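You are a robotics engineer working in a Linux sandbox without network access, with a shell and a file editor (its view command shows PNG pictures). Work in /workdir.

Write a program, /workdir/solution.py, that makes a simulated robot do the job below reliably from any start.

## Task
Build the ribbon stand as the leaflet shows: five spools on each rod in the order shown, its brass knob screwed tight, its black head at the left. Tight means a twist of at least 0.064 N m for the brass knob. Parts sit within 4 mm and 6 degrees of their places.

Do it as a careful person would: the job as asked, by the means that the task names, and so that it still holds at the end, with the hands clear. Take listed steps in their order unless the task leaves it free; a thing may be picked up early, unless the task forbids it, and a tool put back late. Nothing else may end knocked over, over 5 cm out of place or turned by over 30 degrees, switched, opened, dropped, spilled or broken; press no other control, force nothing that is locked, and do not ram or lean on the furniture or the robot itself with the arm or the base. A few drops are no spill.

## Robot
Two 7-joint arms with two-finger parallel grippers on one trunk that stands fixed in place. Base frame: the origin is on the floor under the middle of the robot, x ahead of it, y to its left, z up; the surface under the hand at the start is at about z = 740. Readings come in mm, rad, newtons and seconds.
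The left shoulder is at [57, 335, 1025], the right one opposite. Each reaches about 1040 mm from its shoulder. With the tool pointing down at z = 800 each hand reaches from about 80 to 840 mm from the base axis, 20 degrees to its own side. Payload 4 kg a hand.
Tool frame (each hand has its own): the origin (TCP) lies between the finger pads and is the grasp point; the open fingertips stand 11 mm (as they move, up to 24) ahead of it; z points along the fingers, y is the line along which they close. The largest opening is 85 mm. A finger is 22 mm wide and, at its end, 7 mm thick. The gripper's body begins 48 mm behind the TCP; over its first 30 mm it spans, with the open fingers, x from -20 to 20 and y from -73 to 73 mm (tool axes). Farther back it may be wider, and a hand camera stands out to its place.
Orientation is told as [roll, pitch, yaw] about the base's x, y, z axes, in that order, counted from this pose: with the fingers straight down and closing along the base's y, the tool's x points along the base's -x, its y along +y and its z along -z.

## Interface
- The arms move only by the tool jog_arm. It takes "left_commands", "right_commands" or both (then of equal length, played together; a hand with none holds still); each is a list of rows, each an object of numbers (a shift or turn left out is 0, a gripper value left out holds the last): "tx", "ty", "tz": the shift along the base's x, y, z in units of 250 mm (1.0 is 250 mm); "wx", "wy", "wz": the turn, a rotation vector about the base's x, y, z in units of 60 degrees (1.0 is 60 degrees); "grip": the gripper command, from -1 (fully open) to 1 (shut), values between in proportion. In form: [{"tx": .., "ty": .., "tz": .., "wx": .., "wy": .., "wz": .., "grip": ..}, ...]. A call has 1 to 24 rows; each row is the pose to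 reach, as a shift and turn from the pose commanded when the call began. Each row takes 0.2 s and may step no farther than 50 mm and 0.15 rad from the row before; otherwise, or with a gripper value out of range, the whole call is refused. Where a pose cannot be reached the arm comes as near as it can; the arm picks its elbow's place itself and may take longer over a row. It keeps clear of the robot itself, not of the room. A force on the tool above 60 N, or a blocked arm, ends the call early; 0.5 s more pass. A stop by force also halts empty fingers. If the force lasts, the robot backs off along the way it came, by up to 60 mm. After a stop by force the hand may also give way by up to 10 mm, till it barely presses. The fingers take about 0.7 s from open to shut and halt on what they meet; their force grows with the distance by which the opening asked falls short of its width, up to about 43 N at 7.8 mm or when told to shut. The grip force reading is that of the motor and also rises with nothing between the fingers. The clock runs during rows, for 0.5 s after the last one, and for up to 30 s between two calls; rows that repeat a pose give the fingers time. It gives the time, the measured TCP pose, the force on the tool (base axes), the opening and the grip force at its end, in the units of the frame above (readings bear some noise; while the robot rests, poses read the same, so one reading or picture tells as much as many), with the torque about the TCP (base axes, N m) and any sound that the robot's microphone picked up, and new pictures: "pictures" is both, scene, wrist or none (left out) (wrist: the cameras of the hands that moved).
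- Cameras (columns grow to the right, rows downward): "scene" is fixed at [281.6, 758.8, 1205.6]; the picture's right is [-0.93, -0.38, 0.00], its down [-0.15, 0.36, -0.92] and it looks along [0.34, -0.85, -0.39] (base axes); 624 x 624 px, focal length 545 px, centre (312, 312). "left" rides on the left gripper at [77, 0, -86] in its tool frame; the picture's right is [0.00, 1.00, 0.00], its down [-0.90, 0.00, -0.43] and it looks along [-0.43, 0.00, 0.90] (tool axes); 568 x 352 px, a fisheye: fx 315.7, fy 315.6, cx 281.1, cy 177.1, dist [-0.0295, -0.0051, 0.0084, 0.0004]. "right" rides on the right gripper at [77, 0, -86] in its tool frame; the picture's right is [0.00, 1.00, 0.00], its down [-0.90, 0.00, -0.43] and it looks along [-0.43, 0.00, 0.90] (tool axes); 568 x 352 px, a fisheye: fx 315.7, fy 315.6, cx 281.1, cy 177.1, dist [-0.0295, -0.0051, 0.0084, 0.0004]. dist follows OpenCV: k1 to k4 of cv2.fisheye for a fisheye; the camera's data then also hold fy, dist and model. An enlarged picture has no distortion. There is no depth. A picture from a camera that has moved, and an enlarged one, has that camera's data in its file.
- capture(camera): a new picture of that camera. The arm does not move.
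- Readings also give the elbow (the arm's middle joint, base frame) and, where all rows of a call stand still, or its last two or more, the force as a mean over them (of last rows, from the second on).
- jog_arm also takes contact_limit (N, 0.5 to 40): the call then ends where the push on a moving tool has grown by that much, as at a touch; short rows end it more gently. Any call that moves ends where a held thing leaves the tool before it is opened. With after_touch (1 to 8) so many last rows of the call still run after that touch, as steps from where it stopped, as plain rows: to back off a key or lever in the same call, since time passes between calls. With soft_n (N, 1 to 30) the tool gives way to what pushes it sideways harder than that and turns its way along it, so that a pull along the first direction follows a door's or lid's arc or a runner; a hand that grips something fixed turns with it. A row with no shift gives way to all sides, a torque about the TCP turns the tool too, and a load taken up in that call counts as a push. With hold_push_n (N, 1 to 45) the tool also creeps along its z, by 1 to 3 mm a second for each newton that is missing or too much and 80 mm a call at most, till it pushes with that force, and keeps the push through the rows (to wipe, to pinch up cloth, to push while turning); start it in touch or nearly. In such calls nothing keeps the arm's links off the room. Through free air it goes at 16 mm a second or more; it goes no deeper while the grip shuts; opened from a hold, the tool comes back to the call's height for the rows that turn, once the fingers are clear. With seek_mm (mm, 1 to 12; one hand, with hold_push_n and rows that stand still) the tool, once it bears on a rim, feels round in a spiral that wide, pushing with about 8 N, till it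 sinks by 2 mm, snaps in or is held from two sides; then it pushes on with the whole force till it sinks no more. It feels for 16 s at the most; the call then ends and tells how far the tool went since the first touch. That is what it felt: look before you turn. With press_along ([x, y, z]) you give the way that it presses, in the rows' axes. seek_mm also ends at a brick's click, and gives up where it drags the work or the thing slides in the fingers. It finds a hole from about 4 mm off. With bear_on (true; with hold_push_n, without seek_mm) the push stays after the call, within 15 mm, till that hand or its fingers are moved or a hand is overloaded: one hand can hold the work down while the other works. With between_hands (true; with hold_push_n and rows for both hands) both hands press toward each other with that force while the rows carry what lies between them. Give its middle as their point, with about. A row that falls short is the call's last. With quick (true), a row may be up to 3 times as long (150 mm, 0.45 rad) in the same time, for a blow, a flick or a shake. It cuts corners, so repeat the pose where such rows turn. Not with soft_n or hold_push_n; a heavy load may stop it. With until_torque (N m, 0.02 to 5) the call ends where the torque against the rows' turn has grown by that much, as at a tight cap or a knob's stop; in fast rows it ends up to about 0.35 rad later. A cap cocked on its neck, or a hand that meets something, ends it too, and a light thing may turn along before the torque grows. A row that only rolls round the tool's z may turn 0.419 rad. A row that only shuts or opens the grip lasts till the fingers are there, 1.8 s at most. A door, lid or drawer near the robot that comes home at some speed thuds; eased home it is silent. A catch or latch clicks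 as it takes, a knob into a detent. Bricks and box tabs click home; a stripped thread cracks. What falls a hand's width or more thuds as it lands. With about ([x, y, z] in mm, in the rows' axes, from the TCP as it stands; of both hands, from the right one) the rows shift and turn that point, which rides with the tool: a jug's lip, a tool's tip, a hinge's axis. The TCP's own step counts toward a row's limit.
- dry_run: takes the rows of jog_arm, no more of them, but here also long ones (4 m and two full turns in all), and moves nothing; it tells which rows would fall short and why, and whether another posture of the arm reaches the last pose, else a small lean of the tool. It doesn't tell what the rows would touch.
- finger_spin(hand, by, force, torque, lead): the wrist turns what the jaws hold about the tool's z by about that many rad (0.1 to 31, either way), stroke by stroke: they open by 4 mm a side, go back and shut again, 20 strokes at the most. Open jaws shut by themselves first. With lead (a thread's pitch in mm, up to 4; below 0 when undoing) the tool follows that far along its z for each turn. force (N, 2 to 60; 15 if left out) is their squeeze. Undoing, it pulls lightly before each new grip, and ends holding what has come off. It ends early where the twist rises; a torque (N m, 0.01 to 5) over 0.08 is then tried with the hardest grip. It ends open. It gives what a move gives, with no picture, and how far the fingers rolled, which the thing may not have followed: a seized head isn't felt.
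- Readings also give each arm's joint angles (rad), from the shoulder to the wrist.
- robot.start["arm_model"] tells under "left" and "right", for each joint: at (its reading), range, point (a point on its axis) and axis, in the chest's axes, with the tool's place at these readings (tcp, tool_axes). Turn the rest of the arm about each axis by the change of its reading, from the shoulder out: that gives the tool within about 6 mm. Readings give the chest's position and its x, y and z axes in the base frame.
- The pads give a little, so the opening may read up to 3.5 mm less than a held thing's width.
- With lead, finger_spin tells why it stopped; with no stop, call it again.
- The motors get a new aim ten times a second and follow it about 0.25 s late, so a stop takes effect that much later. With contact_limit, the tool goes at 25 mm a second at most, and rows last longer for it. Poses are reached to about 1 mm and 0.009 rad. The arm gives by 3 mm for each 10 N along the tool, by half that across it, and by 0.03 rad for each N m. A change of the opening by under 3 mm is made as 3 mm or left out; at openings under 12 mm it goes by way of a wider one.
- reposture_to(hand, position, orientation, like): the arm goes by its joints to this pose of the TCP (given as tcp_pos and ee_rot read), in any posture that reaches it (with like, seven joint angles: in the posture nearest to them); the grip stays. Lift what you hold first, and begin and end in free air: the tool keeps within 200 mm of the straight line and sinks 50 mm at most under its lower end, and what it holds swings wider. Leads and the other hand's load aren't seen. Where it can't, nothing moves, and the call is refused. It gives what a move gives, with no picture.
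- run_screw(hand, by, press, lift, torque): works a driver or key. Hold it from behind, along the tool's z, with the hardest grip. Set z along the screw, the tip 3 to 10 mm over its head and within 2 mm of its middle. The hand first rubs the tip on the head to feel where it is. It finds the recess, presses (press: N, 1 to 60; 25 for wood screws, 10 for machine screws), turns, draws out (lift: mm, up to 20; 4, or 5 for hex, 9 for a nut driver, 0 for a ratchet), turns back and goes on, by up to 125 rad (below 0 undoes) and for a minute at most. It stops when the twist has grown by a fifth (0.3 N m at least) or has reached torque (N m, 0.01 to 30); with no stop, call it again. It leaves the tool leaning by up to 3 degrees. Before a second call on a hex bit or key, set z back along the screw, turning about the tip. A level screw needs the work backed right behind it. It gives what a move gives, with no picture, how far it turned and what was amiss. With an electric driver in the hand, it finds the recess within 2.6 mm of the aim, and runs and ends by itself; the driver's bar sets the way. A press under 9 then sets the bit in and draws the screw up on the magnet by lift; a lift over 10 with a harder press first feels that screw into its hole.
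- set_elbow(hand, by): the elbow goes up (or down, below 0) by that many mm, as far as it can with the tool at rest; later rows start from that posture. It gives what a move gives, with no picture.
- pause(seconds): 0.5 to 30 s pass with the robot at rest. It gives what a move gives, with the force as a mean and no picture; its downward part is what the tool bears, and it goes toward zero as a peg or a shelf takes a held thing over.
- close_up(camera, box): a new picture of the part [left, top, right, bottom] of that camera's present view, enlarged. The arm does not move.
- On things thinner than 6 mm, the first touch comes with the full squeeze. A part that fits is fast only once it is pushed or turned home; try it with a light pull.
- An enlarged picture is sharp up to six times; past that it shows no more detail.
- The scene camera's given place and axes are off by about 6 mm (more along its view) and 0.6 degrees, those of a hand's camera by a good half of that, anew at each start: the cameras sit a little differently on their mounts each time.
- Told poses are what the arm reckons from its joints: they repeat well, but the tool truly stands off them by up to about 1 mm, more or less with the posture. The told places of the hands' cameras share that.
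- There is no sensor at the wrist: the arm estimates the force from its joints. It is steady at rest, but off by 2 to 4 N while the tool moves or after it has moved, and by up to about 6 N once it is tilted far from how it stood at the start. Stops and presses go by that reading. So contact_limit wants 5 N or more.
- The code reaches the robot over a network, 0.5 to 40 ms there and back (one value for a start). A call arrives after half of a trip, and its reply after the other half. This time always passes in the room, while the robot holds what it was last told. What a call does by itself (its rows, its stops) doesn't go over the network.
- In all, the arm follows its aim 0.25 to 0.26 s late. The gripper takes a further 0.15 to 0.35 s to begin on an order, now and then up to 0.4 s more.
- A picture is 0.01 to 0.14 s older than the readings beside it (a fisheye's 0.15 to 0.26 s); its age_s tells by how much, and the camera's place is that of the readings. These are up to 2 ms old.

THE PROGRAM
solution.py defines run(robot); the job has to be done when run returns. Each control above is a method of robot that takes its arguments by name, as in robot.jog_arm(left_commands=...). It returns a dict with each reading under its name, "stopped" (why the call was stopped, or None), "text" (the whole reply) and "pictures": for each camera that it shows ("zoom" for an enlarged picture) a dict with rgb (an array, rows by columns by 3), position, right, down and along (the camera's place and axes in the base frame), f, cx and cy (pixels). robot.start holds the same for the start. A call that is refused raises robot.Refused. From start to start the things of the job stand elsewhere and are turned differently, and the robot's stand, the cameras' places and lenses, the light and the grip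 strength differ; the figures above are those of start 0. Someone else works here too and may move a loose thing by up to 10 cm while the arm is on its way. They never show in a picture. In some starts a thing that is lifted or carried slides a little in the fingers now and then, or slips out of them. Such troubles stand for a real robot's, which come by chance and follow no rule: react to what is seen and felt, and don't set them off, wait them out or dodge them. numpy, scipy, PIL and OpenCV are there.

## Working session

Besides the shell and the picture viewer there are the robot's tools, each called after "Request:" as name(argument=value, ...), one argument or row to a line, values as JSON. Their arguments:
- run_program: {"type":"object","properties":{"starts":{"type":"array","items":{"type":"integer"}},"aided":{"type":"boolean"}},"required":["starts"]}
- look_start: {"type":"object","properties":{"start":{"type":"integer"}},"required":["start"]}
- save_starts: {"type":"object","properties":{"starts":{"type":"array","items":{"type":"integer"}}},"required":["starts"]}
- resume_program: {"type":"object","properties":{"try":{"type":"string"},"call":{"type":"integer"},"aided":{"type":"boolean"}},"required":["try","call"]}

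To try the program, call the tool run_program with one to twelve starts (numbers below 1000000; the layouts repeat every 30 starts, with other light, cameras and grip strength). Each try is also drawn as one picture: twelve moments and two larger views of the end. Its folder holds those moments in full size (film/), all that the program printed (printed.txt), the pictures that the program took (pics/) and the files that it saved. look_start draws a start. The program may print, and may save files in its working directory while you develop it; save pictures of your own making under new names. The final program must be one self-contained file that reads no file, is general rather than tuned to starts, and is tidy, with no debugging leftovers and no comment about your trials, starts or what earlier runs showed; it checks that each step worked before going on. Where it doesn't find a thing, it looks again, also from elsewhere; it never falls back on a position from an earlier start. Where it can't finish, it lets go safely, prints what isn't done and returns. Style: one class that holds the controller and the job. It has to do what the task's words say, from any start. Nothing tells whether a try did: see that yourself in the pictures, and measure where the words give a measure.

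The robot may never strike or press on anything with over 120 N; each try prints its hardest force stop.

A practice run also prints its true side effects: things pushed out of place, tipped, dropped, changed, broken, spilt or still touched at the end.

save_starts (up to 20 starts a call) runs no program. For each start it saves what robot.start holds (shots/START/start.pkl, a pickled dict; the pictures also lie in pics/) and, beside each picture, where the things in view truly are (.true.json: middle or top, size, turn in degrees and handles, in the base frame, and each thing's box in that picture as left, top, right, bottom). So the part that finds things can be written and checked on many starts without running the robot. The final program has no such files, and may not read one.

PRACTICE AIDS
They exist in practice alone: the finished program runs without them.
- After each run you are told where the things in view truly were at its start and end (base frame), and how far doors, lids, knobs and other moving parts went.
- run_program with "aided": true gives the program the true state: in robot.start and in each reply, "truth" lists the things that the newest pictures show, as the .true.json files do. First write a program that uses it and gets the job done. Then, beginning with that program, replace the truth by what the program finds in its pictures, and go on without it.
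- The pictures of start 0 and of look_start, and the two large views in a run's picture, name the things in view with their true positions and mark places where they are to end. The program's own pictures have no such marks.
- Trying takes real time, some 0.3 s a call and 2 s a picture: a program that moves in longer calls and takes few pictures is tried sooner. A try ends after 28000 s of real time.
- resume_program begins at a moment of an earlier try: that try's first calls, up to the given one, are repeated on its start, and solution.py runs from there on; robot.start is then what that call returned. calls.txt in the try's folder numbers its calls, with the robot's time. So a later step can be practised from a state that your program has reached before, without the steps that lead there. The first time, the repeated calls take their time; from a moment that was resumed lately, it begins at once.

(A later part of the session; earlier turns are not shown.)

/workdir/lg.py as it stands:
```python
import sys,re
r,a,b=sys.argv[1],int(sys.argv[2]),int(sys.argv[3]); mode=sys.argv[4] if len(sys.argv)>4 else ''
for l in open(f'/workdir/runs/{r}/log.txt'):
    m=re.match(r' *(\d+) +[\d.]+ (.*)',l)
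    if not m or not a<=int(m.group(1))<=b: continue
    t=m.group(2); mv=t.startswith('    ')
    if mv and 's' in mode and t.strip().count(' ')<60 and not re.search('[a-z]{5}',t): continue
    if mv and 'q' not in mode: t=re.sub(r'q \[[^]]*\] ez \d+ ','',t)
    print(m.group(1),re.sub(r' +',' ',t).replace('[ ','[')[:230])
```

Request:
run_program(
  starts=[0,7,12,16],
  aided=true,
)

```text
start 0: the program ran to its end; ended at 1891 s after 597 calls; force stops 0; side effects: none; picture: runs/024_start0/film.png
truly, at the start (base frame, mm): stand base middle [716.0, -28.0, 749.0], turned -80.0 degrees; side panel middle [685.0, 185.0, 815.0], turned -97.0 degrees; side panel middle [677.0, 125.0, 815.0], turned -97.0 degrees; spool rod middle [535.0, 53.0, 816.0], turned -79.0 degrees; red ribbon spool middle [717.0, -296.0, 751.0], turned 94.0 degrees; orange ribbon spool middle [770.0, -183.0, 751.0], turned -104.0 degrees; yellow ribbon spool middle [540.0, -334.0, 751.0], turned -88.0 degrees; green ribbon spool middle [571.0, -127.0, 751.0], turned -73.0 degrees; teal ribbon spool middle [496.0, -418.0, 751.0], turned 79.0 degrees; spool rod middle [487.0, 131.0, 816.0], turned -101.0 degrees; black ribbon spool middle [586.0, -246.0, 751.0], turned -65.0 degrees; blue ribbon spool middle [478.0, -185.0, 751.0], turned -131.0 degrees; purple ribbon spool middle [756.0, 323.0, 751.0], turned -103.0 degrees; pink ribbon spool middle [638.0, -352.0, 751.0], turned 89.0 degrees; white ribbon spool middle [732.0, -388.0, 751.0], turned -37.0 degrees; brass knob middle [577.0, 198.0, 754.0], turned 92.0 degrees
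truly, at the end (base frame, mm): stand base middle [726.0, -29.0, 749.0], turned -85.0 degrees; side panel middle [733.0, -96.0, 810.0], turned -85.0 degrees; side panel middle [719.0, 37.0, 810.0], turned -85.0 degrees; spool rod middle [624.0, 42.0, 816.0], turned 164.0 degrees; red ribbon spool middle [623.0, 42.0, 779.0], turned 96.0 degrees; orange ribbon spool middle [623.0, 42.0, 801.0], turned 158.0 degrees; yellow ribbon spool middle [623.0, 42.0, 823.0], turned 164.0 degrees; green ribbon spool middle [623.0, 43.0, 845.0], turned -100.0 degrees; teal ribbon spool middle [623.0, 43.0, 867.0], turned 101.0 degrees; spool rod middle [487.0, 131.0, 816.0], turned -101.0 degrees; black ribbon spool middle [586.0, -246.0, 751.0], turned -65.0 degrees; blue ribbon spool middle [478.0, -185.0, 751.0], turned -131.0 degrees; purple ribbon spool middle [756.0, 323.0, 751.0], turned -103.0 degrees; pink ribbon spool middle [638.0, -352.0, 751.0], turned 89.0 degrees; white ribbon spool middle [732.0, -388.0, 751.0], turned -37.0 degrees; brass knob middle [624.0, 42.0, 897.0], turned -16.0 degrees
145 the knob doesn't screw down
195 the knob doesn't screw down
245 the knob doesn't screw down
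295 the knob doesn't screw down
345 the knob doesn't screw down
Stopped, as the knob doesn't screw down. Not done: tightening the knob on the front rod, laying the front rod into its notches, choosing the rear rod, threading the black spool, threading the blue spool, threading the purple spool, threading the pink spool, threading the white spool, starting the knob on the rear rod, tightening the knob on the rear rod, laying the rear rod into its notches.
calls 597 clock 1890.8

start 7: the program ran to its end; ended at 836 s after 313 calls; force stops 0; side effects: none; picture: runs/024_start7/film.png
truly, at the start (base frame, mm): stand base middle [487.0, 22.0, 749.0], turned -93.0 degrees; side panel middle [702.0, 174.0, 815.0], turned -63.0 degrees; side panel middle [730.0, 121.0, 815.0], turned -63.0 degrees; spool rod middle [500.0, 209.0, 816.0], turned 153.0 degrees; red ribbon spool middle [730.0, -230.0, 751.0], turned 111.0 degrees; orange ribbon spool middle [710.0, -120.0, 751.0], turned 127.0 degrees; yellow ribbon spool middle [494.0, -285.0, 751.0], turned -98.0 degrees; green ribbon spool middle [571.0, -149.0, 751.0], turned 148.0 degrees; teal ribbon spool middle [403.0, -270.0, 751.0], turned 64.0 degrees; spool rod middle [433.0, 291.0, 816.0], turned 112.0 degrees; black ribbon spool middle [598.0, -303.0, 751.0], turned -67.0 degrees; blue ribbon spool middle [468.0, -136.0, 751.0], turned -16.0 degrees; purple ribbon spool middle [725.0, 325.0, 751.0], turned -148.0 degrees; pink ribbon spool middle [498.0, -370.0, 751.0], turned -146.0 degrees; white ribbon spool middle [749.0, -327.0, 751.0], turned 168.0 degrees; brass knob middle [411.0, 441.0, 754.0], turned -58.0 degrees
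truly, at the end (base frame, mm): stand base middle [487.0, 22.0, 749.0], turned -93.0 degrees; side panel middle [491.0, 89.0, 810.0], turned -93.0 degrees; side panel middle [483.0, -44.0, 810.0], turned -93.0 degrees; spool rod middle [448.0, 35.0, 808.0], turned -3.0 degrees; red ribbon spool middle [450.0, 72.0, 807.0], turned -3.0 degrees; orange ribbon spool middle [449.0, 50.0, 807.0], turned -3.0 degrees; yellow ribbon spool middle [447.0, 24.0, 806.0], turned -3.0 degrees; green ribbon spool middle [446.0, 2.0, 806.0], turned -3.0 degrees; teal ribbon spool middle [444.0, -21.0, 806.0], turned -4.0 degrees; spool rod middle [528.0, 30.0, 862.0], turned -2.0 degrees; black ribbon spool middle [530.0, 67.0, 861.0], turned 177.0 degrees; blue ribbon spool middle [529.0, 45.0, 861.0], turned 177.0 degrees; purple ribbon spool middle [527.0, 19.0, 861.0], turned 176.0 degrees; pink ribbon spool middle [526.0, -4.0, 860.0], turned -3.0 degrees; white ribbon spool middle [525.0, -26.0, 860.0], turned -3.0 degrees; brass knob middle [523.0, -51.0, 862.0], turned -3.0 degrees
293 the rear rod doesn't sit in the fingers as it should
294 the rear rod doesn't sit in the fingers as it should
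calls 313 clock 835.9

start 12: the program ran to its end; ended at 881 s after 322 calls; force stops 0; side effects: none; picture: runs/024_start12/film.png
truly, at the start (base frame, mm): stand base middle [570.0, 7.0, 749.0], turned -157.0 degrees; side panel middle [633.0, 243.0, 815.0], turned -81.0 degrees; side panel middle [642.0, 183.0, 815.0], turned -81.0 degrees; spool rod middle [428.0, 185.0, 816.0], turned 99.0 degrees; red ribbon spool middle [620.0, -270.0, 751.0], turned -90.0 degrees; orange ribbon spool middle [697.0, -196.0, 751.0], turned 103.0 degrees; yellow ribbon spool middle [405.0, -270.0, 751.0], turned 63.0 degrees; green ribbon spool middle [594.0, -173.0, 751.0], turned 50.0 degrees; teal ribbon spool middle [415.0, -408.0, 751.0], turned 121.0 degrees; spool rod middle [412.0, 248.0, 816.0], turned -163.0 degrees; black ribbon spool middle [495.0, -283.0, 751.0], turned 136.0 degrees; blue ribbon spool middle [400.0, -112.0, 751.0], turned -87.0 degrees; purple ribbon spool middle [661.0, 363.0, 751.0], turned -175.0 degrees; pink ribbon spool middle [549.0, -456.0, 751.0], turned -179.0 degrees; white ribbon spool middle [745.0, -308.0, 751.0], turned 84.0 degrees; brass knob middle [480.0, 304.0, 754.0], turned 7.0 degrees
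truly, at the end (base frame, mm): stand base middle [563.0, 8.0, 749.0], turned -158.0 degrees; side panel middle [501.0, -17.0, 810.0], turned -158.0 degrees; side panel middle [625.0, 34.0, 810.0], turned -158.0 degrees; spool rod middle [557.0, 49.0, 808.0], turned 113.0 degrees; red ribbon spool middle [591.0, 63.0, 807.0], turned -67.0 degrees; orange ribbon spool middle [571.0, 54.0, 807.0], turned 112.0 degrees; yellow ribbon spool middle [546.0, 44.0, 806.0], turned 113.0 degrees; green ribbon spool middle [525.0, 36.0, 806.0], turned -69.0 degrees; teal ribbon spool middle [505.0, 27.0, 806.0], turned 113.0 degrees; spool rod middle [587.0, -24.0, 862.0], turned -67.0 degrees; black ribbon spool middle [621.0, -10.0, 861.0], turned -68.0 degrees; blue ribbon spool middle [601.0, -19.0, 861.0], turned -68.0 degrees; purple ribbon spool middle [576.0, -29.0, 861.0], turned -68.0 degrees; pink ribbon spool middle [556.0, -37.0, 860.0], turned -68.0 degrees; white ribbon spool middle [535.0, -45.0, 860.0], turned 112.0 degrees; brass knob middle [512.0, -55.0, 862.0], turned -68.0 degrees
15 the panel's tabs don't go into their slots
221 the rear rod isn't where it was
246 the knob doesn't catch the rod's thread
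317 the rear rod isn't where it was
calls 322 clock 881.0

start 16: the program ran to its end; ended at 1960 s after 614 calls; force stops 0; side effects: none; picture: runs/024_start16/film.png
truly, at the start (base frame, mm): stand base middle [672.0, -91.0, 749.0], turned 76.0 degrees; side panel middle [744.0, 151.0, 815.0], turned -118.0 degrees; side panel middle [716.0, 98.0, 815.0], turned -118.0 degrees; spool rod middle [417.0, 88.0, 816.0], turned -156.0 degrees; red ribbon spool middle [736.0, -354.0, 751.0], turned -73.0 degrees; orange ribbon spool middle [748.0, -268.0, 751.0], turned -13.0 degrees; yellow ribbon spool middle [486.0, -312.0, 751.0], turned 160.0 degrees; green ribbon spool middle [628.0, -252.0, 751.0], turned -70.0 degrees; teal ribbon spool middle [432.0, -410.0, 751.0], turned -154.0 degrees; spool rod middle [581.0, 95.0, 816.0], turned 65.0 degrees; black ribbon spool middle [621.0, -374.0, 751.0], turned -61.0 degrees; blue ribbon spool middle [504.0, -158.0, 751.0], turned 68.0 degrees; purple ribbon spool middle [628.0, 333.0, 751.0], turned -17.0 degrees; pink ribbon spool middle [528.0, -493.0, 751.0], turned -90.0 degrees; white ribbon spool middle [634.0, -468.0, 751.0], turned -79.0 degrees; brass knob middle [529.0, 203.0, 754.0], turned 103.0 degrees
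truly, at the end (base frame, mm): stand base middle [644.0, -56.0, 749.0], turned -83.0 degrees; side panel middle [651.0, -123.0, 810.0], turned -83.0 degrees; side panel middle [635.0, 10.0, 810.0], turned -83.0 degrees; spool rod middle [417.0, 88.0, 816.0], turned -156.0 degrees; red ribbon spool middle [663.0, 102.0, 779.0], turned 158.0 degrees; orange ribbon spool middle [663.0, 102.0, 801.0], turned -130.0 degrees; yellow ribbon spool middle [663.0, 102.0, 823.0], turned -168.0 degrees; green ribbon spool middle [663.0, 102.0, 845.0], turned 174.0 degrees; teal ribbon spool middle [663.0, 102.0, 867.0], turned 109.0 degrees; spool rod middle [663.0, 104.0, 816.0], turned 171.0 degrees; black ribbon spool middle [621.0, -374.0, 751.0], turned -61.0 degrees; blue ribbon spool middle [504.0, -158.0, 751.0], turned 68.0 degrees; purple ribbon spool middle [628.0, 333.0, 751.0], turned -17.0 degrees; pink ribbon spool middle [528.0, -493.0, 751.0], turned -90.0 degrees; white ribbon spool middle [634.0, -468.0, 751.0], turned -79.0 degrees; brass knob middle [663.0, 104.0, 897.0], turned 176.0 degrees
162 the knob doesn't screw down
212 the knob doesn't screw down
262 the knob doesn't screw down
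312 the knob doesn't screw down
362 the knob doesn't screw down
Stopped, as the knob doesn't screw down. Not done: tightening the knob on the front rod, laying the front rod into its notches, choosing the rear rod, threading the black spool, threading the blue spool, threading the purple spool, threading the pink spool, threading the white spool, starting the knob on the rear rod, tightening the knob on the rear rod, laying the rear rod into its notches.
calls 614 clock 1960.1
```

```bash
cd /workdir; python3 lg.py 024_start0 78 150 | cut -c1-200
```

```text
78  r n1 err [0. -0.1 0. ] [0 0 0] p [533 48 882] F [-0.8, 0.8, -0.5] Tz -0.25 w 72.9 
79  r n5 err [-0.1 -0.2 0.3] [0 0 0] p [520 13 923] F [-0.9, 1.1, -0.4] Tz -0.15 w 72.9 
79  confirm v28 teal +0 share0 0.88 max 0.88 [-0.2 0.3 0. ] TRUTH [-0.5 -0.7 0. ] yaw 0.0 -141.0 tilt 0.0 0
79  confirm v28 front rod +4 share0 0.44 max 0.60 [-2.5 4.7 0. ] TRUTH [-3.8 3.8 0. ] yaw 0.0 -79.0 tilt 0.0 0
79 > mount_on front rod knob . .
79 > take knob left cost 1.01 tilt 0
80  r p [520 14 923] F [-0.5, 0.8, -1.6] Tz -0.01 w 72.9 right hand out of reach, approached as far as the arm can: row 1
81  r n18 err [-0.4 -0.3 -0.3] [-3 -1 5] p [480 -520 1010] F [-0.5, 0.9, -0.9] Tz 0.04 w 72.9 
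82  l n17 err [0. -0.1 -0.4] [0 0 -7] p [576 198 812] F [0.1, 0.5, 1.7] Tz 0.04 w 45.5 
82  confirm v29 knob +0 share0 0.91 max 0.91 [0.2 -0. 0. ] TRUTH [-0.4 -0.4 0. ] yaw -60.0 92.0 tilt 0.0 0
83  l n5 err [-0. 0. -0.2] [0 0 2] p [577 198 772] F [-0.8, 0.1, 0.0] Tz 0.04 w 45.5 
84  l n1 err [0.1 0. 0.4] [0 0 0] p [577 198 772] F [-0.7, 0.4, 0.1] Tz 0.0 w 27.6 
85  l n4 err [0.1 -0.1 0.6] [0 0 0] p [577 198 818] F [-1.3, 1.4, -2.2] Tz -0.11 w 27.6 
86  l n10 err [0.2 -0.2 -0. ] [2 6 0] p [506 86 943] F [-1.1, 2.6, -0.6] Tz -0.02 w 27.6 
86  refit v30 knob 0.9 share0 0.87 max 0.90 [-0.3 0.3 -0.8] [0 0 0] TRUTH [0.2 0.2 0.8] yaw -50.0 102.0 tilt 0.3 0
86  confirm v30 front rod +5 share0 0.73 max 0.73 [2.4 -3.6 0. ] TRUTH [-1.3 0.1 0. ] yaw 0.0 -79.0 tilt 0.0 0
86 > lower . 14 5
87  l n2 err [0.4 0.3 -0.1] [-1 -3 2] p [534 52 943] F [-0.7, 1.3, 0.6] Tz -0.11 w 27.6 
88  l n2 err [-0.3 0.4 -0.5] [-1 -3 2] p [534 52 931] F [-0.5, 0.9, 1.4] Tz 0.04 w 27.6 
89  l n3 err [-0. 0.1 3.9] [-1 -3 2] p [534 52 921] F [-0.3, 0.3, 3.3] Tz 0.13 w 27.6 stopped in row 3 (left hand): the force on the tool changed by as much as was asked; the commanded pose now lies o
89 < lower 3.9
89 > wind 8
90  l n12 err [-0.2 -0.8 -0.7] [-1 -7 -3] p [534 51 921] F [-0.6, 0.5, 8.2] Tz -0.13 w 27.6 
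91  l n1 err [0. -0.1 -4.3] [2 1 0] p [534 51 921] F [-0.1, 0.4, 2.6] Tz -0.12 w 27.6 
91 < wind 8.2
92  l n3 err [-0.3 0.4 -0.2] [0 0 2] p [534 52 928] F [-0.4, 0.7, -2.3] Tz -0.18 w 27.6 
92  fit v31 edges 1792 share 0.59 d [-1.5 -0.9 -0.8] [0 0 0] z 7.2
92  fit v31 edges 1792 share 0.55 d [1.1 -0.4 0.3] [0 0 0] z 0.3
93  l n2 err [0. 0.3 -0.1] [0 0 0] p [534 52 921] F [0.0, 0.7, 0.5] Tz 0.14 w 27.6 
94  l n1 err [0. 0. 0.] [0 0 0] p [534 52 921] F [0.1, 0.6, 1.5] Tz 0.13 w 44.9 
95  l n4 err [-0. -0.2 0.7] [0 0 0] p [534 51 961] F [0.0, 0.5, 0.5] Tz -0.09 w 44.9 
95  confirm v32 knob +0 share0 0.79 max 0.79 [-0.2 -0.5 0. ] TRUTH [0.2 0.1 -1. ] yaw 0.0 -28.0 tilt 0.0 0
95  confirm v32 front rod +5 share0 0.66 max 0.66 [-1.5 -1.2 0. ] TRUTH [-1. -0.5 0. ] yaw 0.0 -80.0 tilt 0.0 0
95 > tighten front rod
96  l n24 err [-0. -0. -0.5] [-4 2 -3] p [533 50 961] F [0.3, 2.2, -0.5] Tz -0.02 w 44.9 
97  l n6 err [0.3 -0.2 -0.1] [2 2 -4] p [533 50 958] F [-1.5, 0.8, 0.8] Tz 0.0 w 44.9 
97  confirm v33 front rod +6 share0 0.84 max 0.84 [1. 1.1 0. ] TRUTH [-0. 0.5 0. ] yaw 0.0 -80.0 tilt 0.0 0
98  l n5 err [0.1 0.1 0. ] [2 2 5] p [534 52 918] F [1.0, 0.6, 3.0] Tz 0.12 w 44.9 
99  l n9 err [-0.1 -0. 0.2] [3 -1 1] p [534 52 918] F [-0.5, 0.6, 0.7] Tz 0.11 w 44.9 
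100  l n1 err [-0.1 -0.3 0. ] [0 0 -2] p [534 51 918] F [-0.7, 0.7, 1.0] Tz 0.1 w 27.1 
100 > wind 15
101  l n24 err [1.3 -0.6 -1.3] [-3 -5 7] p [535 51 917] F [-0.8, 2.6, 15.3] Tz 0.11 w 27.1 
102  l n1 err [-0.6 0.8 -8.2] [-2 2 -10] p [535 52 917] F [0.7, 0.8, 3.0] Tz 0.15 w 27.1 
102 < wind 15.3
103  l n1 err [-0.9 0.1 -1.6] [7 4 0] p [534 52 915] F [-2.0, 1.1, 0.6] Tz 0.04 w 38.0 
104  l n22 err [0. -0.4 0.3] [-4 2 7] p [534 51 918] F [-1.1, 0.4, 1.1] Tz 0.1 w 37.5 
105  l n1 err [0.5 1. -0.4] [2 1 -2] p [534 52 918] F [-0.3, 1.1, 0.9] Tz 0.02 w 27.6 
105 > wind 15
106  l n24 err [0.9 -1.6 -0.7] [-2 -7 0] p [535 51 917] F [-2.0, 2.5, 15.1] Tz 0.01 w 27.6 
107  l n1 err [-0.9 0.6 -8.5] [-1 0 0] p [534 51 917] F [0.1, 1.4, 3.9] Tz -0.02 w 27.6 
107 < wind 15.1
108  l n1 err [-0.1 0.6 -2.1] [5 13 1] p [534 52 915] F [-0.7, 1.0, 1.2] Tz 0.02 w 38.0 
109  l n21 err [-0.7 -0. -0.2] [-9 -2 -6] p [533 52 918] F [-0.5, 0.4, 0.8] Tz -0.01 w 38.0 
110  l n1 err [0.1 0.1 0.2] [0 0 2] p [534 52 918] F [-0.7, 0.9, 1.2] Tz 0.02 w 27.6 
110 > wind 15
111  l n24 err [1.1 -1.3 -1.6] [2 -5 7] p [535 51 916] F [-1.0, 1.6, 13.2] Tz 0.05 w 27.6 
112  l n1 err [-0.8 0.3 -8.4] [-2 -2 -2] p [534 51 916] F [1.3, 0.7, 0.7] Tz 0.01 w 27.6 
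112 < wind 13.2
113  l n1 err [-0.2 1. -1. ] [3 12 -9] p [534 52 915] F [-1.1, 2.0, 1.1] Tz -0.02 w 38.0 
114  l n22 err [0.2 -0.8 -0.3] [-3 1 11] p [534 51 918] F [-0.7, 1.4, -0.1] Tz 0.06 w 38.0 
115  l n1 err [-0.1 0.5 0.3] [0 0 -9] p [534 52 918] F [0.5, 0.6, 0.4] Tz 0.08 w 27.6 
115 > wind 15
116  l n24 err [0.8 -0.8 -1.2] [2 -6 1] p [534 51 917] F [-1.7, 3.6, 15.6] Tz 0.02 w 27.6 
117  l n1 err [-0.4 0.7 -8.1] [-2 1 -2] p [534 52 917] F [0.8, 1.3, 3.1] Tz 0.05 w 27.6 
117 < wind 15.6
118  l n1 err [-0.6 0.1 -1.2] [-3 10 0] p [534 52 916] F [0.5, 0.8, 0.2] Tz 0.12 w 38.0 
119  l n22 err [-0.5 0.1 0. ] [-3 -9 8] p [533 52 918] F [-1.0, 1.8, 1.5] Tz 0.0 w 38.0 
120  l n1 err [0.1 0.1 0.4] [-1 2 -1] p [533 52 918] F [-0.7, 2.1, 1.7] Tz 0.0 w 27.6 
120 > wind 15
121  l n24 err [1.2 -1.2 -1.9] [2 -1 1] p [534 51 916] F [-1.2, 1.7, 15.5] Tz -0.02 w 27.1 
122  l n1 err [-0.4 0.3 -8.1] [0 -2 -6] p [534 51 917] F [0.8, 0.2, 2.6] Tz -0.01 w 27.1 
122 < wind 15.5
123  l n1 err [-0.6 0.7 -0.6] [-4 9 0] p [533 52 916] F [1.3, 0.2, 0.7] Tz -0.02 w 38.0 
124  l n22 err [0. 0.1 0.3] [-1 -6 0] p [533 52 918] F [0.0, 2.3, 1.0] Tz -0.1 w 38.0 
125  l n1 err [0.1 0. 0.1] [-2 1 2] p [533 52 918] F [0.2, 2.4, 1.3] Tz -0.11 w 28.1 
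125 > wind 15
126  l n24 err [1.1 -1.2 -2.1] [2 -2 4] p [534 50 916] F [-2.5, 3.3, 14.2] Tz 0.1 w 27.6 
127  l n1 err [-0.9 0.7 -7.9] [-4 -1 0] p [534 51 917] F [0.1, 1.3, 2.5] Tz 0.1 w 27.6 
127 < wind 14.2
128  l n1 err [0. 0.6 -1.6] [-3 8 -8] p [534 52 915] F [-0.4, 0.8, 1.4] Tz 0.08 w 38.0 
129  l n22 err [-0.4 -0.3 0.6] [-3 -7 5] p [533 52 919] F [-0.5, 0.0, 1.4] Tz 0.05 w 38.0 
130  l n1 err [0.1 0. 0.1] [0 0 0] p [533 52 919] F [1.1, 0.7, -0.2] Tz 0.02 w 28.1 
130 > wind 15
131  l n24 err [1.1 -0.7 -2. ] [1 0 2] p [534 51 917] F [-2.5, 2.5, 14.7] Tz 0.03 w 28.1 
132  l n1 err [-0.6 0.6 -8.1] [-2 -2 -2] p [534 51 917] F [-0.3, 1.0, 3.1] Tz 0.0 w 28.1 
132 < wind 14.7
133  l n1 err [-0.8 -0.2 -1.7] [-1 7 -2] p [533 51 915] F [-0.8, 0.5, 0.3] Tz -0.02 w 38.0 
134  l n22 err [0.5 0.1 0.2] [-5 -3 0] p [534 51 918] F [0.2, 0.9, 1.8] Tz -0.03 w 38.0 
135  l n1 err [-0.1 -0.1 -0.1] [0 0 0] p [533 51 918] F [0.3, 1.1, 2.6] Tz -0.03 w 28.1 
135 > wind 15
136  l n24 err [0.8 -1.3 -1.7] [6 -2 7] p [534 50 916] F [-2.4, 1.7, 13.1] Tz 0.0 w 27.6 
137  l n1 err [-0.4 0.8 -7.8] [-3 2 -5] p [534 51 917] F [0.8, -0.1, 2.6] Tz -0.08 w 27.6 
137 < wind 13.1
138  l n1 err [-1.3 0.5 -1. ] [-3 7 0] p [532 51 916] F [0.3, 1.0, 0.5] Tz 0.04 w 38.0 
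139  l n21 err [0.5 -0.6 0.4] [-7 -3 -1] p [533 51 918] F [-0.4, 0.0, 1.5] Tz -0.12 w 38.0 
140  l n1 err [0.1 0.4 -0.7] [5 3 0] p [533 51 918] F [-0.2, 0.6, 0.8] Tz 0.04 w 27.6 
140 > wind 15
141  l n24 err [1. -0.8 -1.7] [5 -7 5] p [534 50 916] F [-0.7, 1.2, 14.6] Tz 0.01 w 27.1 
142  l n1 err [-0.6 1. -8.1] [-2 0 -3] p [534 51 916] F [2.5, -0.3, 3.0] Tz -0.02 w 27.1 
142 < wind 14.6
143  l n1 err [-1.1 -0.3 -0.9] [-3 9 0] p [532 51 915] F [1.9, 0.2, 1.0] Tz -0.09 w 38.0 
144  l n1 err [0. 0. 0.] [0 0 0] p [532 51 915] F [1.9, 0.2, 1.0] Tz -0.08 w 44.9 
145  l n5 err [-0.1 -0.2 -0.4] [0 0 0] p [533 52 955] F [0.0, 1.1, -0.9] Tz -0.14 w 44.9 
145  fit v34 edges 256 share 0.7 d [0.2 -1.2 2.8] [0 0 0] z 147.8
145  confirm v34 front rod +6 share0 0.70 max 0.70 [0.3 -1.5 0. ] TRUTH [-2.3 0.4 0. ] yaw 0.0 -10.0 tilt 0.0 0
145 SETBACK the knob doesn't screw down
145 > tighten front rod
146  l n24 err [1. 0.1 -0.7] [-1 3 2] p [534 50 957] F [0.5, 1.1, 2.2] Tz 0.19 w 44.9 
147  l n5 err [-0.8 -0.2 0.3] [1 -2 -6] p [532 49 958] F [0.0, 2.1, 1.8] Tz 0.1 w 44.9 
147  confirm v35 front rod +6 share0 0.84 max 0.84 [3.8 0.1 0. ] TRUTH [1.5 0.5 0. ] yaw 0.0 -10.0 tilt 0.0 0
148  l n5 err [-0. 0.1 0.2] [4 0 2] p [536 50 918] F [1.2, 1.8, 1.8] Tz 0.27 w 44.9 
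149  l n9 err [0.2 -0.5 0.2] [2 -7 -1] p [537 49 918] F [-0.4, 0.0, 0.8] Tz 0.0 w 44.9 
150  l n1 err [-0.3 0.5 0.3] [0 -1 2] p [536 50 918] F [-1.1, 0.5, 0.8] Tz 0.02 w 27.6 
150 > wind 15
```

View /workdir/runs/024_start7/film.png

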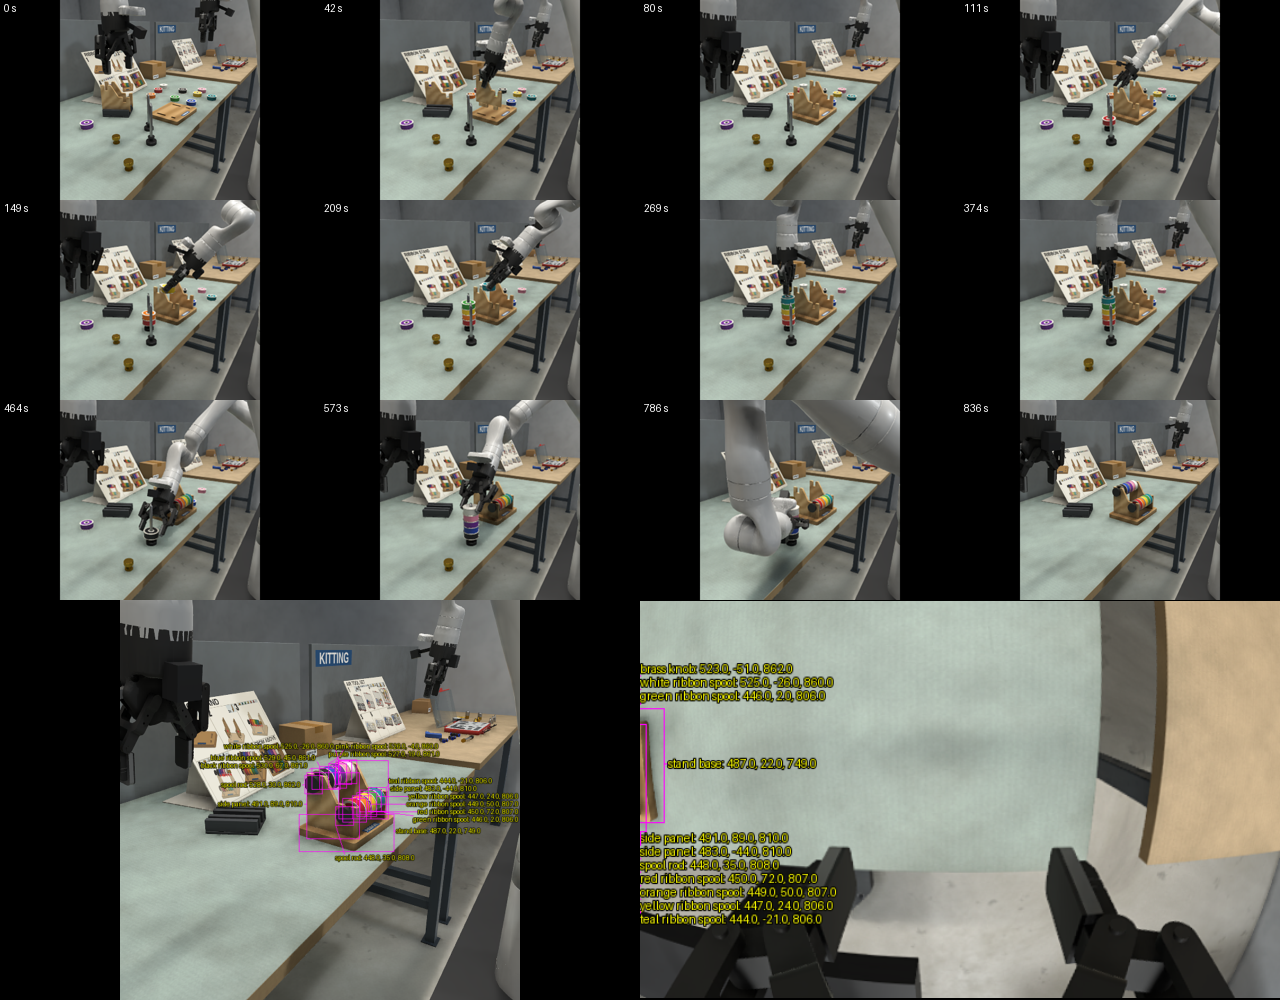

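```bash
cd /workdir; for s in 7 12; do echo == $s; grep -v "^ *[0-9]* *[0-9.]*     [lr] \|wind\|> lower\|> mount_on" runs/024_start$s/log.txt | sed 's/  */ /g; s/\[ /[/g' | cut -c1-170 | awk '{ if ($3=="confirm" && $8>0.75 && $5!~/base/) next; print}' ; done
```

```text
== 7
 0 0.0 > survey 220
 4 13.0 mount {'left': (array([-0.3, 0.9, 4.6]), array([4.6, -3.2, 0.7])), 'right': (array([2.4, 0.5, -2.5]), array([-5.5, -0.4, -0.5]))}
 4 13.0 detect [('base', [486, 23, 758], 1.0), ('panel', [729, 120, 762], 1.0), ('rod', [433, 291, 740], 1.0), ('knob', [540, 353, 740], 1.0), ('panel', [701, 174, 762], 
 4 13.0 > take panel left cost 1.07 tilt 20
 9 38.6 refit v9 panel 8.0 share0 0.45 max 0.89 [-4. -0.3 6.9] [0 35 0] TRUTH [-1.9 0.6 -2.2] yaw -93.3 -93.0 tilt 1.9 2
 10 40.5 refit v10 panel 0.7 share0 0.87 max 0.94 [0.4 0.3 -0.4] [0 3 0] TRUTH [-1.5 0.7 -1.1] yaw -93.2 -93.0 tilt 0.5 1
 10 40.5 confirm v10 base +0 share0 0.93 max 0.93 [-0.1 0.1 0. ] TRUTH [-1.3 0.6 0. ] yaw -93.3 -93.0 tilt 0.0 0
 10 40.5 > square_up .
 13 44.3 < lower 8.9
 18 49.9 refit v11 panel 1.1 share0 0.96 max 0.96 [-1.1 0.3 0.1] [0 -2 0] TRUTH [-1.2 0.3 -0.2] yaw -93.3 -93.0 tilt 0.3 0
 18 49.9 confirm v11 base +0 share0 0.92 max 0.92 [0. 0.1 0. ] TRUTH [-1.3 0.7 0. ] yaw -93.2 -93.0 tilt 0.0 0
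 18 49.9 > insert .
 21 53.2 < lower 0.4
 21 53.2 < insert 1.0
 23 56.0 confirm v12 base +0 share0 0.99 max 0.99 [-0.1 -0.2 0. ] TRUTH [-1.3 0.5 0. ] yaw -93.3 -93.0 tilt 0.0 0
 23 56.0 > take panel left cost 0.48 tilt 30
 28 67.8 refit v14 panel 0.9 share0 0.94 max 0.94 [-0.4 -0.3 0.7] [0 -2 0] TRUTH [-0.9 0.5 -0.6] yaw -93.1 -93.0 tilt 0.4 1
 28 67.8 confirm v14 base +1 share0 0.95 max 0.95 [0.1 0.7 0. ] TRUTH [-1.2 1.2 0. ] yaw -93.5 -93.0 tilt 0.0 0
 28 67.8 > insert .
 31 71.1 < lower 0.0
 31 71.1 < insert 1.0
 33 73.9 confirm v15 base +1 share0 0.87 max 0.87 [0. -0.5 0. ] TRUTH [-1.2 0.7 0. ] yaw -93.5 -93.0 tilt 0.0 0
 33 73.9 > choose_rod front rod . ('red', 'orange', 'yellow', 'green', 'teal')
 33 73.9 > take red right cost 0.98 tilt 42
 39 95.3 refit v17 red 0.8 share0 1.00 max 1.00 [0.6 0.2 -0.5] [0 1 0] TRUTH [-1.1 -1.2 1.1] yaw 19.8 160.0 tilt 0.2 0
 43 103.9 < lower -0.1
 45 106.5 > take orange right cost 1.22 tilt 42
 50 122.2 refit v20 orange 0.8 share0 0.98 max 0.98 [0.8 0.1 -0.3] [0 0 0] TRUTH [-0.2 -0.6 1. ] yaw 20.3 97.0 tilt 0.2 0
 53 129.0 < lower -0.1
 55 131.8 > take yellow right cost 1.53 tilt 42
 60 149.1 refit v23 yellow 0.9 share0 1.00 max 1.00 [0.3 -0. -0.8] [0 0 0] TRUTH [-0.6 -1.1 0.5] yaw 20.3 -157.0 tilt 0.1 0
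 63 156.4 < lower -0.5
 65 159.0 > take green right cost 1.31 tilt 42
 70 174.5 refit v26 green 1.2 share0 0.94 max 0.94 [0.6 0.1 -1.1] [0 1 0] TRUTH [-0.7 -0.6 1.3] yaw 20.4 99.0 tilt 0.4 1
 73 179.4 < lower -0.0
 75 182.1 > take teal left cost 1.61 tilt 42
 84 208.5 refit v29 teal 1.7 share0 0.97 max 0.97 [-0.2 -1. -1.3] [0 0 0] TRUTH [-1.6 0.6 0.9] yaw 40.2 -156.0 tilt 0.2 0
 87 212.9 < lower 0.7
 89 215.5 > take knob left cost 0.64 tilt 0
 95 230.1 refit v32 knob 1.3 share0 0.88 max 0.92 [-1.2 0.5 0.3] [0 0 0] TRUTH [51. -211.8 170.6] yaw -30.0 -58.0 tilt 0.1 0
 98 233.4 < lower 5.4
 101 240.4 fit v33 edges 1792 share 0.58 d [-0.2 -0.9 0.1] [0 0 0] z 8.1
 101 240.4 fit v33 edges 1792 share 0.48 d [1.9 -0.1 0.5] [0 0 0] z 0.5
 104 245.0 > tighten front rod
 154 410.7 fit v36 edges 256 share 0.9 d [-0. -0.8 -1.6] [0 0 0] z 143.4
 154 410.7 > take front rod left cost 0.79 tilt 70
 159 425.7 refit v38 front rod 3.5 share0 0.31 max 0.79 [-3.3 0.1 1.1] [0 0 0] TRUTH [0.3 -1.4 2.6] yaw -3.1 -3.0 tilt 90.1 89
 160 427.6 refit v39 front rod 0.3 share0 0.77 max 0.80 [-0.3 0. -0. ] [0 2 0] TRUTH [-0.4 -0.3 1.8] yaw -3.0 -3.0 tilt 90.1 89
 160 427.6 confirm v39 base +2 share0 0.83 max 0.83 [1. 0.2 0. ] TRUTH [-0.2 0.9 0. ] yaw -93.4 -93.0 tilt 0.0 0
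 163 432.3 < lower 0.1
 165 435.1 confirm v40 base +2 share0 0.92 max 0.92 [-0. -0.2 0. ] TRUTH [-0.2 0.7 0. ] yaw -93.3 -93.0 tilt 0.0 0
 165 435.1 > choose_rod rear rod . ('black', 'blue', 'purple', 'pink', 'white')
 165 435.1 > take black right cost 1.06 tilt 42
 171 455.0 refit v42 black 1.2 share0 0.99 max 0.99 [1. 0.1 -0.6] [0 1 0] TRUTH [0. -1.1 0.5] yaw 89.6 -28.0 tilt 0.2 0
 175 463.3 < lower -0.7
 177 465.9 > take blue right cost 1.46 tilt 42
 182 480.6 refit v45 blue 1.3 share0 0.98 max 0.98 [0.7 -0.2 -1.1] [0 0 0] TRUTH [0.1 -1. 0.6] yaw 90.0 -16.0 tilt 0.1 0
 185 488.8 < lower 0.3
 187 491.6 > take purple left cost 1.78 tilt 42
 195 515.3 refit v48 purple 1.8 share0 0.98 max 0.98 [1.8 0.1 0.2] [0 1 0] TRUTH [-0.4 0.7 0.9] yaw -80.0 102.0 tilt 0.2 0
 198 521.1 < lower -0.6
 200 524.1 > take pink right cost 1.65 tilt 42
 206 543.3 refit v51 pink 1.5 share0 0.95 max 0.95 [1.2 -0.3 -0.8] [0 1 0] TRUTH [-0.2 -0.8 1.3] yaw 90.1 -115.0 tilt 0.2 0
 209 548.5 < lower -0.4
 211 551.3 > take white right cost 1.18 tilt 42
 217 568.8 refit v54 white 1.1 share0 0.96 max 0.96 [0.9 -0.5 0. ] [0 1 0] TRUTH [0. -1.1 0.2] yaw 89.7 -143.0 tilt 0.3 0
 220 573.4 < lower -0.3
 222 576.0 > take knob left cost 1.79 tilt 0
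 228 593.4 refit v57 knob 0.9 share0 0.88 max 0.90 [0.8 0.3 -0.1] [0 2 0] TRUTH [0.3 -0.5 -0.3] yaw -90.0 -148.0 tilt 0.2 0
 231 597.2 < lower 3.1
 234 601.9 fit v58 edges 1624 share 0.62 d [-0. -0.6 -0.4] [0 0 0] z 7.6
 234 601.9 fit v58 edges 1624 share 0.58 d [1.6 0. 0.3] [0 0 0] z 0.3
 237 605.7 > tighten rear rod
 288 778.6 fit v61 edges 256 share 0.6 d [-0.1 -0.2 -4.6] [0 0 0] z 140.4
 288 778.6 > take rear rod left cost 0.59 tilt 70
 293 794.5 refit v63 rear rod nan share0 0.24 max 0.42 [-0. 0. 0.] [0 0 0] TRUTH [-1.4 -4.8 3.5] yaw -3.5 -10.0 tilt 89.9 89
 293 794.5 confirm v63 base +3 share0 0.78 max 0.78 [-0.4 -0.1 0. ] TRUTH [-0.7 0.6 0. ] yaw -93.2 -93.0 tilt 0.0 0
 293 794.5 SETBACK the rear rod doesn't sit in the fingers as it should
 294 796.1 refit v64 rear rod nan share0 0.30 max 0.44 [-0. 0. 0.] [0 0 0] TRUTH [-1.2 -4.1 2.7] yaw -2.4 -8.0 tilt 90.3 89
 294 796.1 confirm v64 base +3 share0 0.78 max 0.78 [0.2 -0.2 0. ] TRUTH [-0.5 0.4 0. ] yaw -93.3 -93.0 tilt 0.0 0
 294 796.1 SETBACK the rear rod doesn't sit in the fingers as it should
 294 796.1 > set_down .
 295 801.8 refit v65 rear rod 5.1 share0 0.38 max 0.93 [-4.1 0.8 3. ] [0 0 0] TRUTH [-0.7 1.1 -0.1] yaw -70.0 -90.0 tilt 0.2 0
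 296 803.7 refit v66 rear rod 0.6 share0 0.91 max 0.91 [0. 0.5 -0.4] [0 -1 0] TRUTH [-1.3 0.7 0.3] yaw -70.0 -90.0 tilt 0.2 0
 299 807.0 < lower 1.1
 301 809.8 > take rear rod left cost 0.59 tilt 70
 306 822.4 refit v69 rear rod 3.7 share0 0.34 max 0.81 [-2.8 0.4 2.5] [0 13 0] TRUTH [-0.1 -1.2 1. ] yaw -4.6 -11.0 tilt 89.3 89
 307 824.3 refit v70 rear rod 0.4 share0 0.83 max 0.84 [-0. -0.1 -0.3] [0 0 0] TRUTH [-0.8 -0.6 1.1] yaw -3.6 -7.0 tilt 89.9 89
 307 824.3 confirm v70 base +3 share0 0.81 max 0.81 [-0.3 0.2 0. ] TRUTH [-0.8 0.6 0. ] yaw -93.2 -93.0 tilt 0.0 0
 310 828.9 < lower 0.4
 312 831.5 confirm v71 base +3 share0 0.84 max 0.84 [0.3 0. 0. ] TRUTH [-0.5 0.6 0. ] yaw -93.4 -93.0 tilt 0.0 0
 312 831.5 > release
 313 835.9 END real 1897
== 12
 0 0.0 > survey 220
 4 13.1 mount {'left': (array([-2.8, -0.2, -3.9]), array([-3.8, -1.9, -1.7])), 'right': (array([1.8, -0.5, -4.6]), array([2. , -4.8, -4.1]))}
 4 13.1 detect [('base', [570, 8, 758], 1.0), ('panel', [641, 184, 762], 1.0), ('rod', [411, 248, 740], 1.0), ('knob', [479, 304, 740], 1.0), ('panel', [631, 243, 762], 1
 4 13.1 > take panel left cost 0.84 tilt 20
 9 40.0 refit v9 panel 1.2 share0 0.89 max 0.90 [-0.1 0.6 1. ] [0 7 0] TRUTH [-0.7 0.8 -1.2] yaw -156.3 -156.0 tilt 0.5 0
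 9 40.0 confirm v9 base +0 share0 0.94 max 0.94 [-0.8 0.3 0. ] TRUTH [-0.9 0.8 0. ] yaw -156.5 -157.0 tilt 0.0 0
 9 40.0 > insert .
 12 43.7 < lower 14.4
 13 44.8 refit v10 panel 1.3 share0 0.70 max 0.78 [1. -0.3 0.7] [0 -3 0] TRUTH [0.3 -1.5 -2.4] yaw -156.9 -157.0 tilt 0.2 2
 14 62.3 < insert 0.0
 15 63.5 SETBACK the panel's tabs don't go into their slots
 16 65.0 refit v11 panel 2.9 share0 0.48 max 0.84 [2.7 0.2 -1.1] [0 -66 0] TRUTH [0.5 -2.2 -2.6] yaw -156.3 -156.0 tilt 3.6 6
 17 66.9 refit v12 panel 1.3 share0 0.85 max 0.93 [-0.1 0.4 -1.2] [0 -22 0] TRUTH [0.1 -1.4 -2. ] yaw -156.7 -157.0 tilt 1.3 3
 17 66.9 confirm v12 base +0 share0 0.97 max 0.97 [-7.1 1.3 0. ] TRUTH [-0.9 1.1 0. ] yaw -157.2 -157.0 tilt 0.0 0
 17 66.9 > square_up .
 20 71.4 < lower 9.8
 25 76.9 refit v13 panel 5.8 share0 0.41 max 0.86 [-5.5 1.4 -1. ] [0 0 0] TRUTH [-0.5 0.8 -1.2] yaw -157.2 -157.0 tilt 0.0 0
 26 78.8 refit v14 panel 0.3 share0 0.90 max 0.92 [-0.2 -0. 0.3] [0 -2 0] TRUTH [-0.6 0.6 -1.3] yaw -157.2 -157.0 tilt 0.1 0
 26 78.8 confirm v14 base +0 share0 0.97 max 0.97 [0.1 -0.1 0. ] TRUTH [-0.8 1. 0. ] yaw -157.2 -157.0 tilt 0.0 0
 26 78.8 > insert .
 29 82.8 < lower -0.2
 29 82.8 < insert 1.0
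 31 85.6 confirm v15 panel +0 share0 0.72 max 0.72 [0.7 -0.8 0. ] TRUTH [-0.4 0.2 1.5] yaw -157.4 -157.0 tilt 0.0 0
 31 85.6 confirm v15 base +0 share0 0.96 max 0.96 [0.4 0.2 0. ] TRUTH [-0.4 1.2 0. ] yaw -157.2 -158.0 tilt 0.0 0
 31 85.6 > take panel left cost 0.05 tilt 10
 36 99.3 refit v17 panel 1.0 share0 0.87 max 0.91 [0.9 0.3 -0.2] [0 0 0] TRUTH [-0.2 0.2 0.8] yaw -157.1 -157.0 tilt 0.2 1
 36 99.3 confirm v17 base +1 share0 0.89 max 0.89 [0.2 0.1 0. ] TRUTH [-0.2 1.3 0. ] yaw -157.4 -158.0 tilt 0.0 0
 36 99.3 > insert .
 39 103.2 < lower -0.3
 39 103.2 < insert 1.0
 41 106.2 confirm v18 base +1 share0 0.93 max 0.93 [-0.6 0.1 0. ] TRUTH [-0.9 1.4 0. ] yaw -157.8 -158.0 tilt 0.0 0
 41 106.2 > choose_rod front rod . ('red', 'orange', 'yellow', 'green', 'teal')
 41 106.2 > take red right cost 1.01 tilt 42
 47 126.3 refit v20 red 2.0 share0 0.98 max 0.98 [-0.3 -0.2 -2. ] [0 1 0] TRUTH [0.4 -1.2 1.8] yaw 90.0 -46.0 tilt 0.2 2
 51 135.0 < lower 3.5
 53 138.1 > take orange right cost 1.20 tilt 42
 60 157.3 refit v23 orange 1.8 share0 0.98 max 0.98 [1.6 0.1 -0.7] [0 1 0] TRUTH [-0. -0.9 1.4] yaw 90.0 -147.0 tilt 0.4 0
 63 164.2 < lower 0.2
 65 166.8 > take yellow right cost 1.64 tilt 42
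 72 188.2 refit v26 yellow 0.4 share0 0.98 max 0.98 [0.2 -0.3 -0.1] [0 0 0] TRUTH [0.2 -0.8 1.7] yaw 89.8 -136.0 tilt 0.2 0
 75 194.2 < lower 0.1
 77 197.1 > take green right cost 1.26 tilt 42
 82 211.4 refit v29 green 2.0 share0 0.97 max 0.97 [1.6 -0.1 -1.2] [0 1 0] TRUTH [0.5 -0.3 1.2] yaw 90.0 80.0 tilt 0.1 0
 85 216.7 < lower 0.2
 87 219.3 > take teal right cost 1.60 tilt 42
 92 235.5 refit v32 teal 1.2 share0 0.99 max 0.99 [1. -0.3 -0.7] [0 1 0] TRUTH [0.2 -0.2 1.6] yaw 89.9 151.0 tilt 0.3 0
 95 239.8 < lower -0.1
 97 242.4 > take knob left cost 1.26 tilt 0
 103 261.7 refit v35 knob 0.5 share0 0.92 max 0.92 [0.4 0.2 0.2] [0 0 0] TRUTH [-54. -78. 171.] yaw -89.9 7.0 tilt 0.3 0
 106 265.2 < lower 3.1
 109 270.3 fit v36 edges 1792 share 0.67 d [-0.3 0.4 0.8] [0 0 0] z 8.8
 109 270.3 fit v36 edges 1792 share 0.41 d [-1.8 -0.5 -0.3] [0 0 0] z -0.3
 112 273.8 > tighten front rod
 161 442.9 fit v39 edges 256 share 0.91 d [0.2 -0.4 -0.6] [0 0 0] z 144.4
 161 442.9 > take front rod left cost 1.19 tilt 70
 168 466.4 refit v41 front rod 4.2 share0 0.42 max 0.86 [-3.3 0.3 2.5] [0 0 0] TRUTH [-1.3 -0.4 -0.1] yaw -67.9 112.0 tilt 89.8 90
 169 468.4 refit v42 front rod 0.7 share0 0.84 max 0.89 [0.1 0.2 0.7] [0 11 0] TRUTH [-0.7 0. -1. ] yaw -68.9 113.0 tilt 89.7 90
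 169 468.4 confirm v42 base +2 share0 0.81 max 0.81 [0.8 -0.2 0. ] TRUTH [-0. 1.2 0. ] yaw -157.5 -158.0 tilt 0.0 0
 172 473.3 < lower -0.2
 174 476.0 confirm v43 base +2 share0 0.92 max 0.92 [-0. -0.1 0. ] TRUTH [-0. 1.1 0. ] yaw -157.5 -158.0 tilt 0.0 0
 174 476.0 > choose_rod rear rod . ('black', 'blue', 'purple', 'pink', 'white')
 174 476.0 > take black left cost 1.12 tilt 42
 181 497.3 refit v45 black 1.4 share0 0.95 max 0.95 [-0.3 -0.9 -1.1] [0 2 0] TRUTH [-1.4 -0.6 1.9] yaw 60.0 -75.0 tilt 0.5 4
 185 505.7 < lower 0.8
 187 508.6 > take blue right cost 1.72 tilt 42
 193 527.6 refit v48 blue 1.5 share0 0.97 max 0.97 [1.3 -0.2 -0.7] [0 1 0] TRUTH [-0.6 -0.9 1.4] yaw 89.9 -98.0 tilt 0.2 0
 196 534.4 < lower 0.1
 198 537.3 > take purple left cost 1.80 tilt 42
 205 558.6 refit v51 purple 1.3 share0 0.96 max 0.96 [1.1 -0.4 -0.7] [0 1 0] TRUTH [-1. -0.1 1. ] yaw 59.9 -155.0 tilt 0.1 0
 208 564.5 < lower -0.3
 210 567.1 > take pink right cost 1.55 tilt 42
 216 586.0 refit v54 pink 1.3 share0 0.97 max 0.97 [1.2 -0.1 -0.4] [0 1 0] TRUTH [0.3 -0. 1.3] yaw 90.0 -129.0 tilt 0.5 0
 219 591.2 < lower -0.5
 221 593.9 lose rear rod [412. 249. 740.]
 221 593.9 SETBACK the rear rod isn't where it was
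 221 593.9 > look_at .
 223 598.8 detect [('rear rod', [411, 249, 740], 1.0)]
 223 598.8 detect []
 223 598.8 > take white right cost 1.19 tilt 42
 228 615.6 refit v59 white 1.9 share0 0.98 max 0.98 [-1. 0.1 -1.6] [0 0 0] TRUTH [0.3 -1.2 0.7] yaw 90.3 135.0 tilt 0.3 5
 231 620.3 < lower 1.2
 233 623.0 > take knob left cost 2.15 tilt 0
 239 641.5 refit v62 knob 0.6 share0 0.94 max 0.94 [0.4 0.5 -0.1] [0 2 0] TRUTH [-0.2 0.6 -0.4] yaw -89.8 -73.0 tilt 0.2 0
 242 645.0 < lower 5.8
 245 649.6 fit v63 edges 1624 share 0.44 d [0.3 0.9 0.1] [0 0 0] z 8.1
 245 649.6 fit v63 edges 1624 share 0.6 d [-1.1 0.6 0.2] [0 0 0] z 0.2
 246 650.5 SETBACK the knob doesn't catch the rod's thread
 247 655.7 refit v64 knob 0.7 share0 0.92 max 0.92 [-0.5 -0.3 -0.4] [0 0 0] TRUTH [-0.6 -0.2 0. ] yaw -30.1 -13.0 tilt 0.1 0
 250 659.1 < lower 3.2
 253 665.3 fit v65 edges 1624 share 0.71 d [-0.5 -0.2 -0.3] [0 0 0] z 7.7
 253 665.3 fit v65 edges 1624 share 0.64 d [1.3 0.9 0.1] [0 0 0] z 0.1
 256 669.0 > tighten rear rod
 306 836.6 fit v68 edges 256 share 0.71 d [-0. -0.9 -4.1] [0 0 0] z 140.9
 306 836.6 > take rear rod left cost 1.07 tilt 70
 311 852.7 refit v70 rear rod 4.6 share0 0.48 max 0.81 [-3.1 -0. 3.4] [0 0 0] TRUTH [-0.7 0.3 -0.4] yaw 112.7 -68.0 tilt 90.0 90
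 312 854.7 refit v71 rear rod 0.2 share0 0.82 max 0.83 [-0. -0.2 -0. ] [0 -1 0] TRUTH [-0.9 0.3 0.3] yaw 112.6 -69.0 tilt 89.9 90
 312 854.7 confirm v71 base +3 share0 0.73 max 0.73 [-0.3 -0.2 0. ] TRUTH [-0.4 0.9 0. ] yaw -157.5 -158.0 tilt 0.0 0
 315 859.3 < lower -0.3
 317 862.2 lose rear rod [657. 5. 864.]
 317 862.2 SETBACK the rear rod isn't where it was
 317 862.2 > look_at .
 321 876.7 detect [('rear rod', [656, 6, 864], 0.0)]
 321 876.7 detect []
 321 876.7 > release
 322 881.0 END real 1866
```

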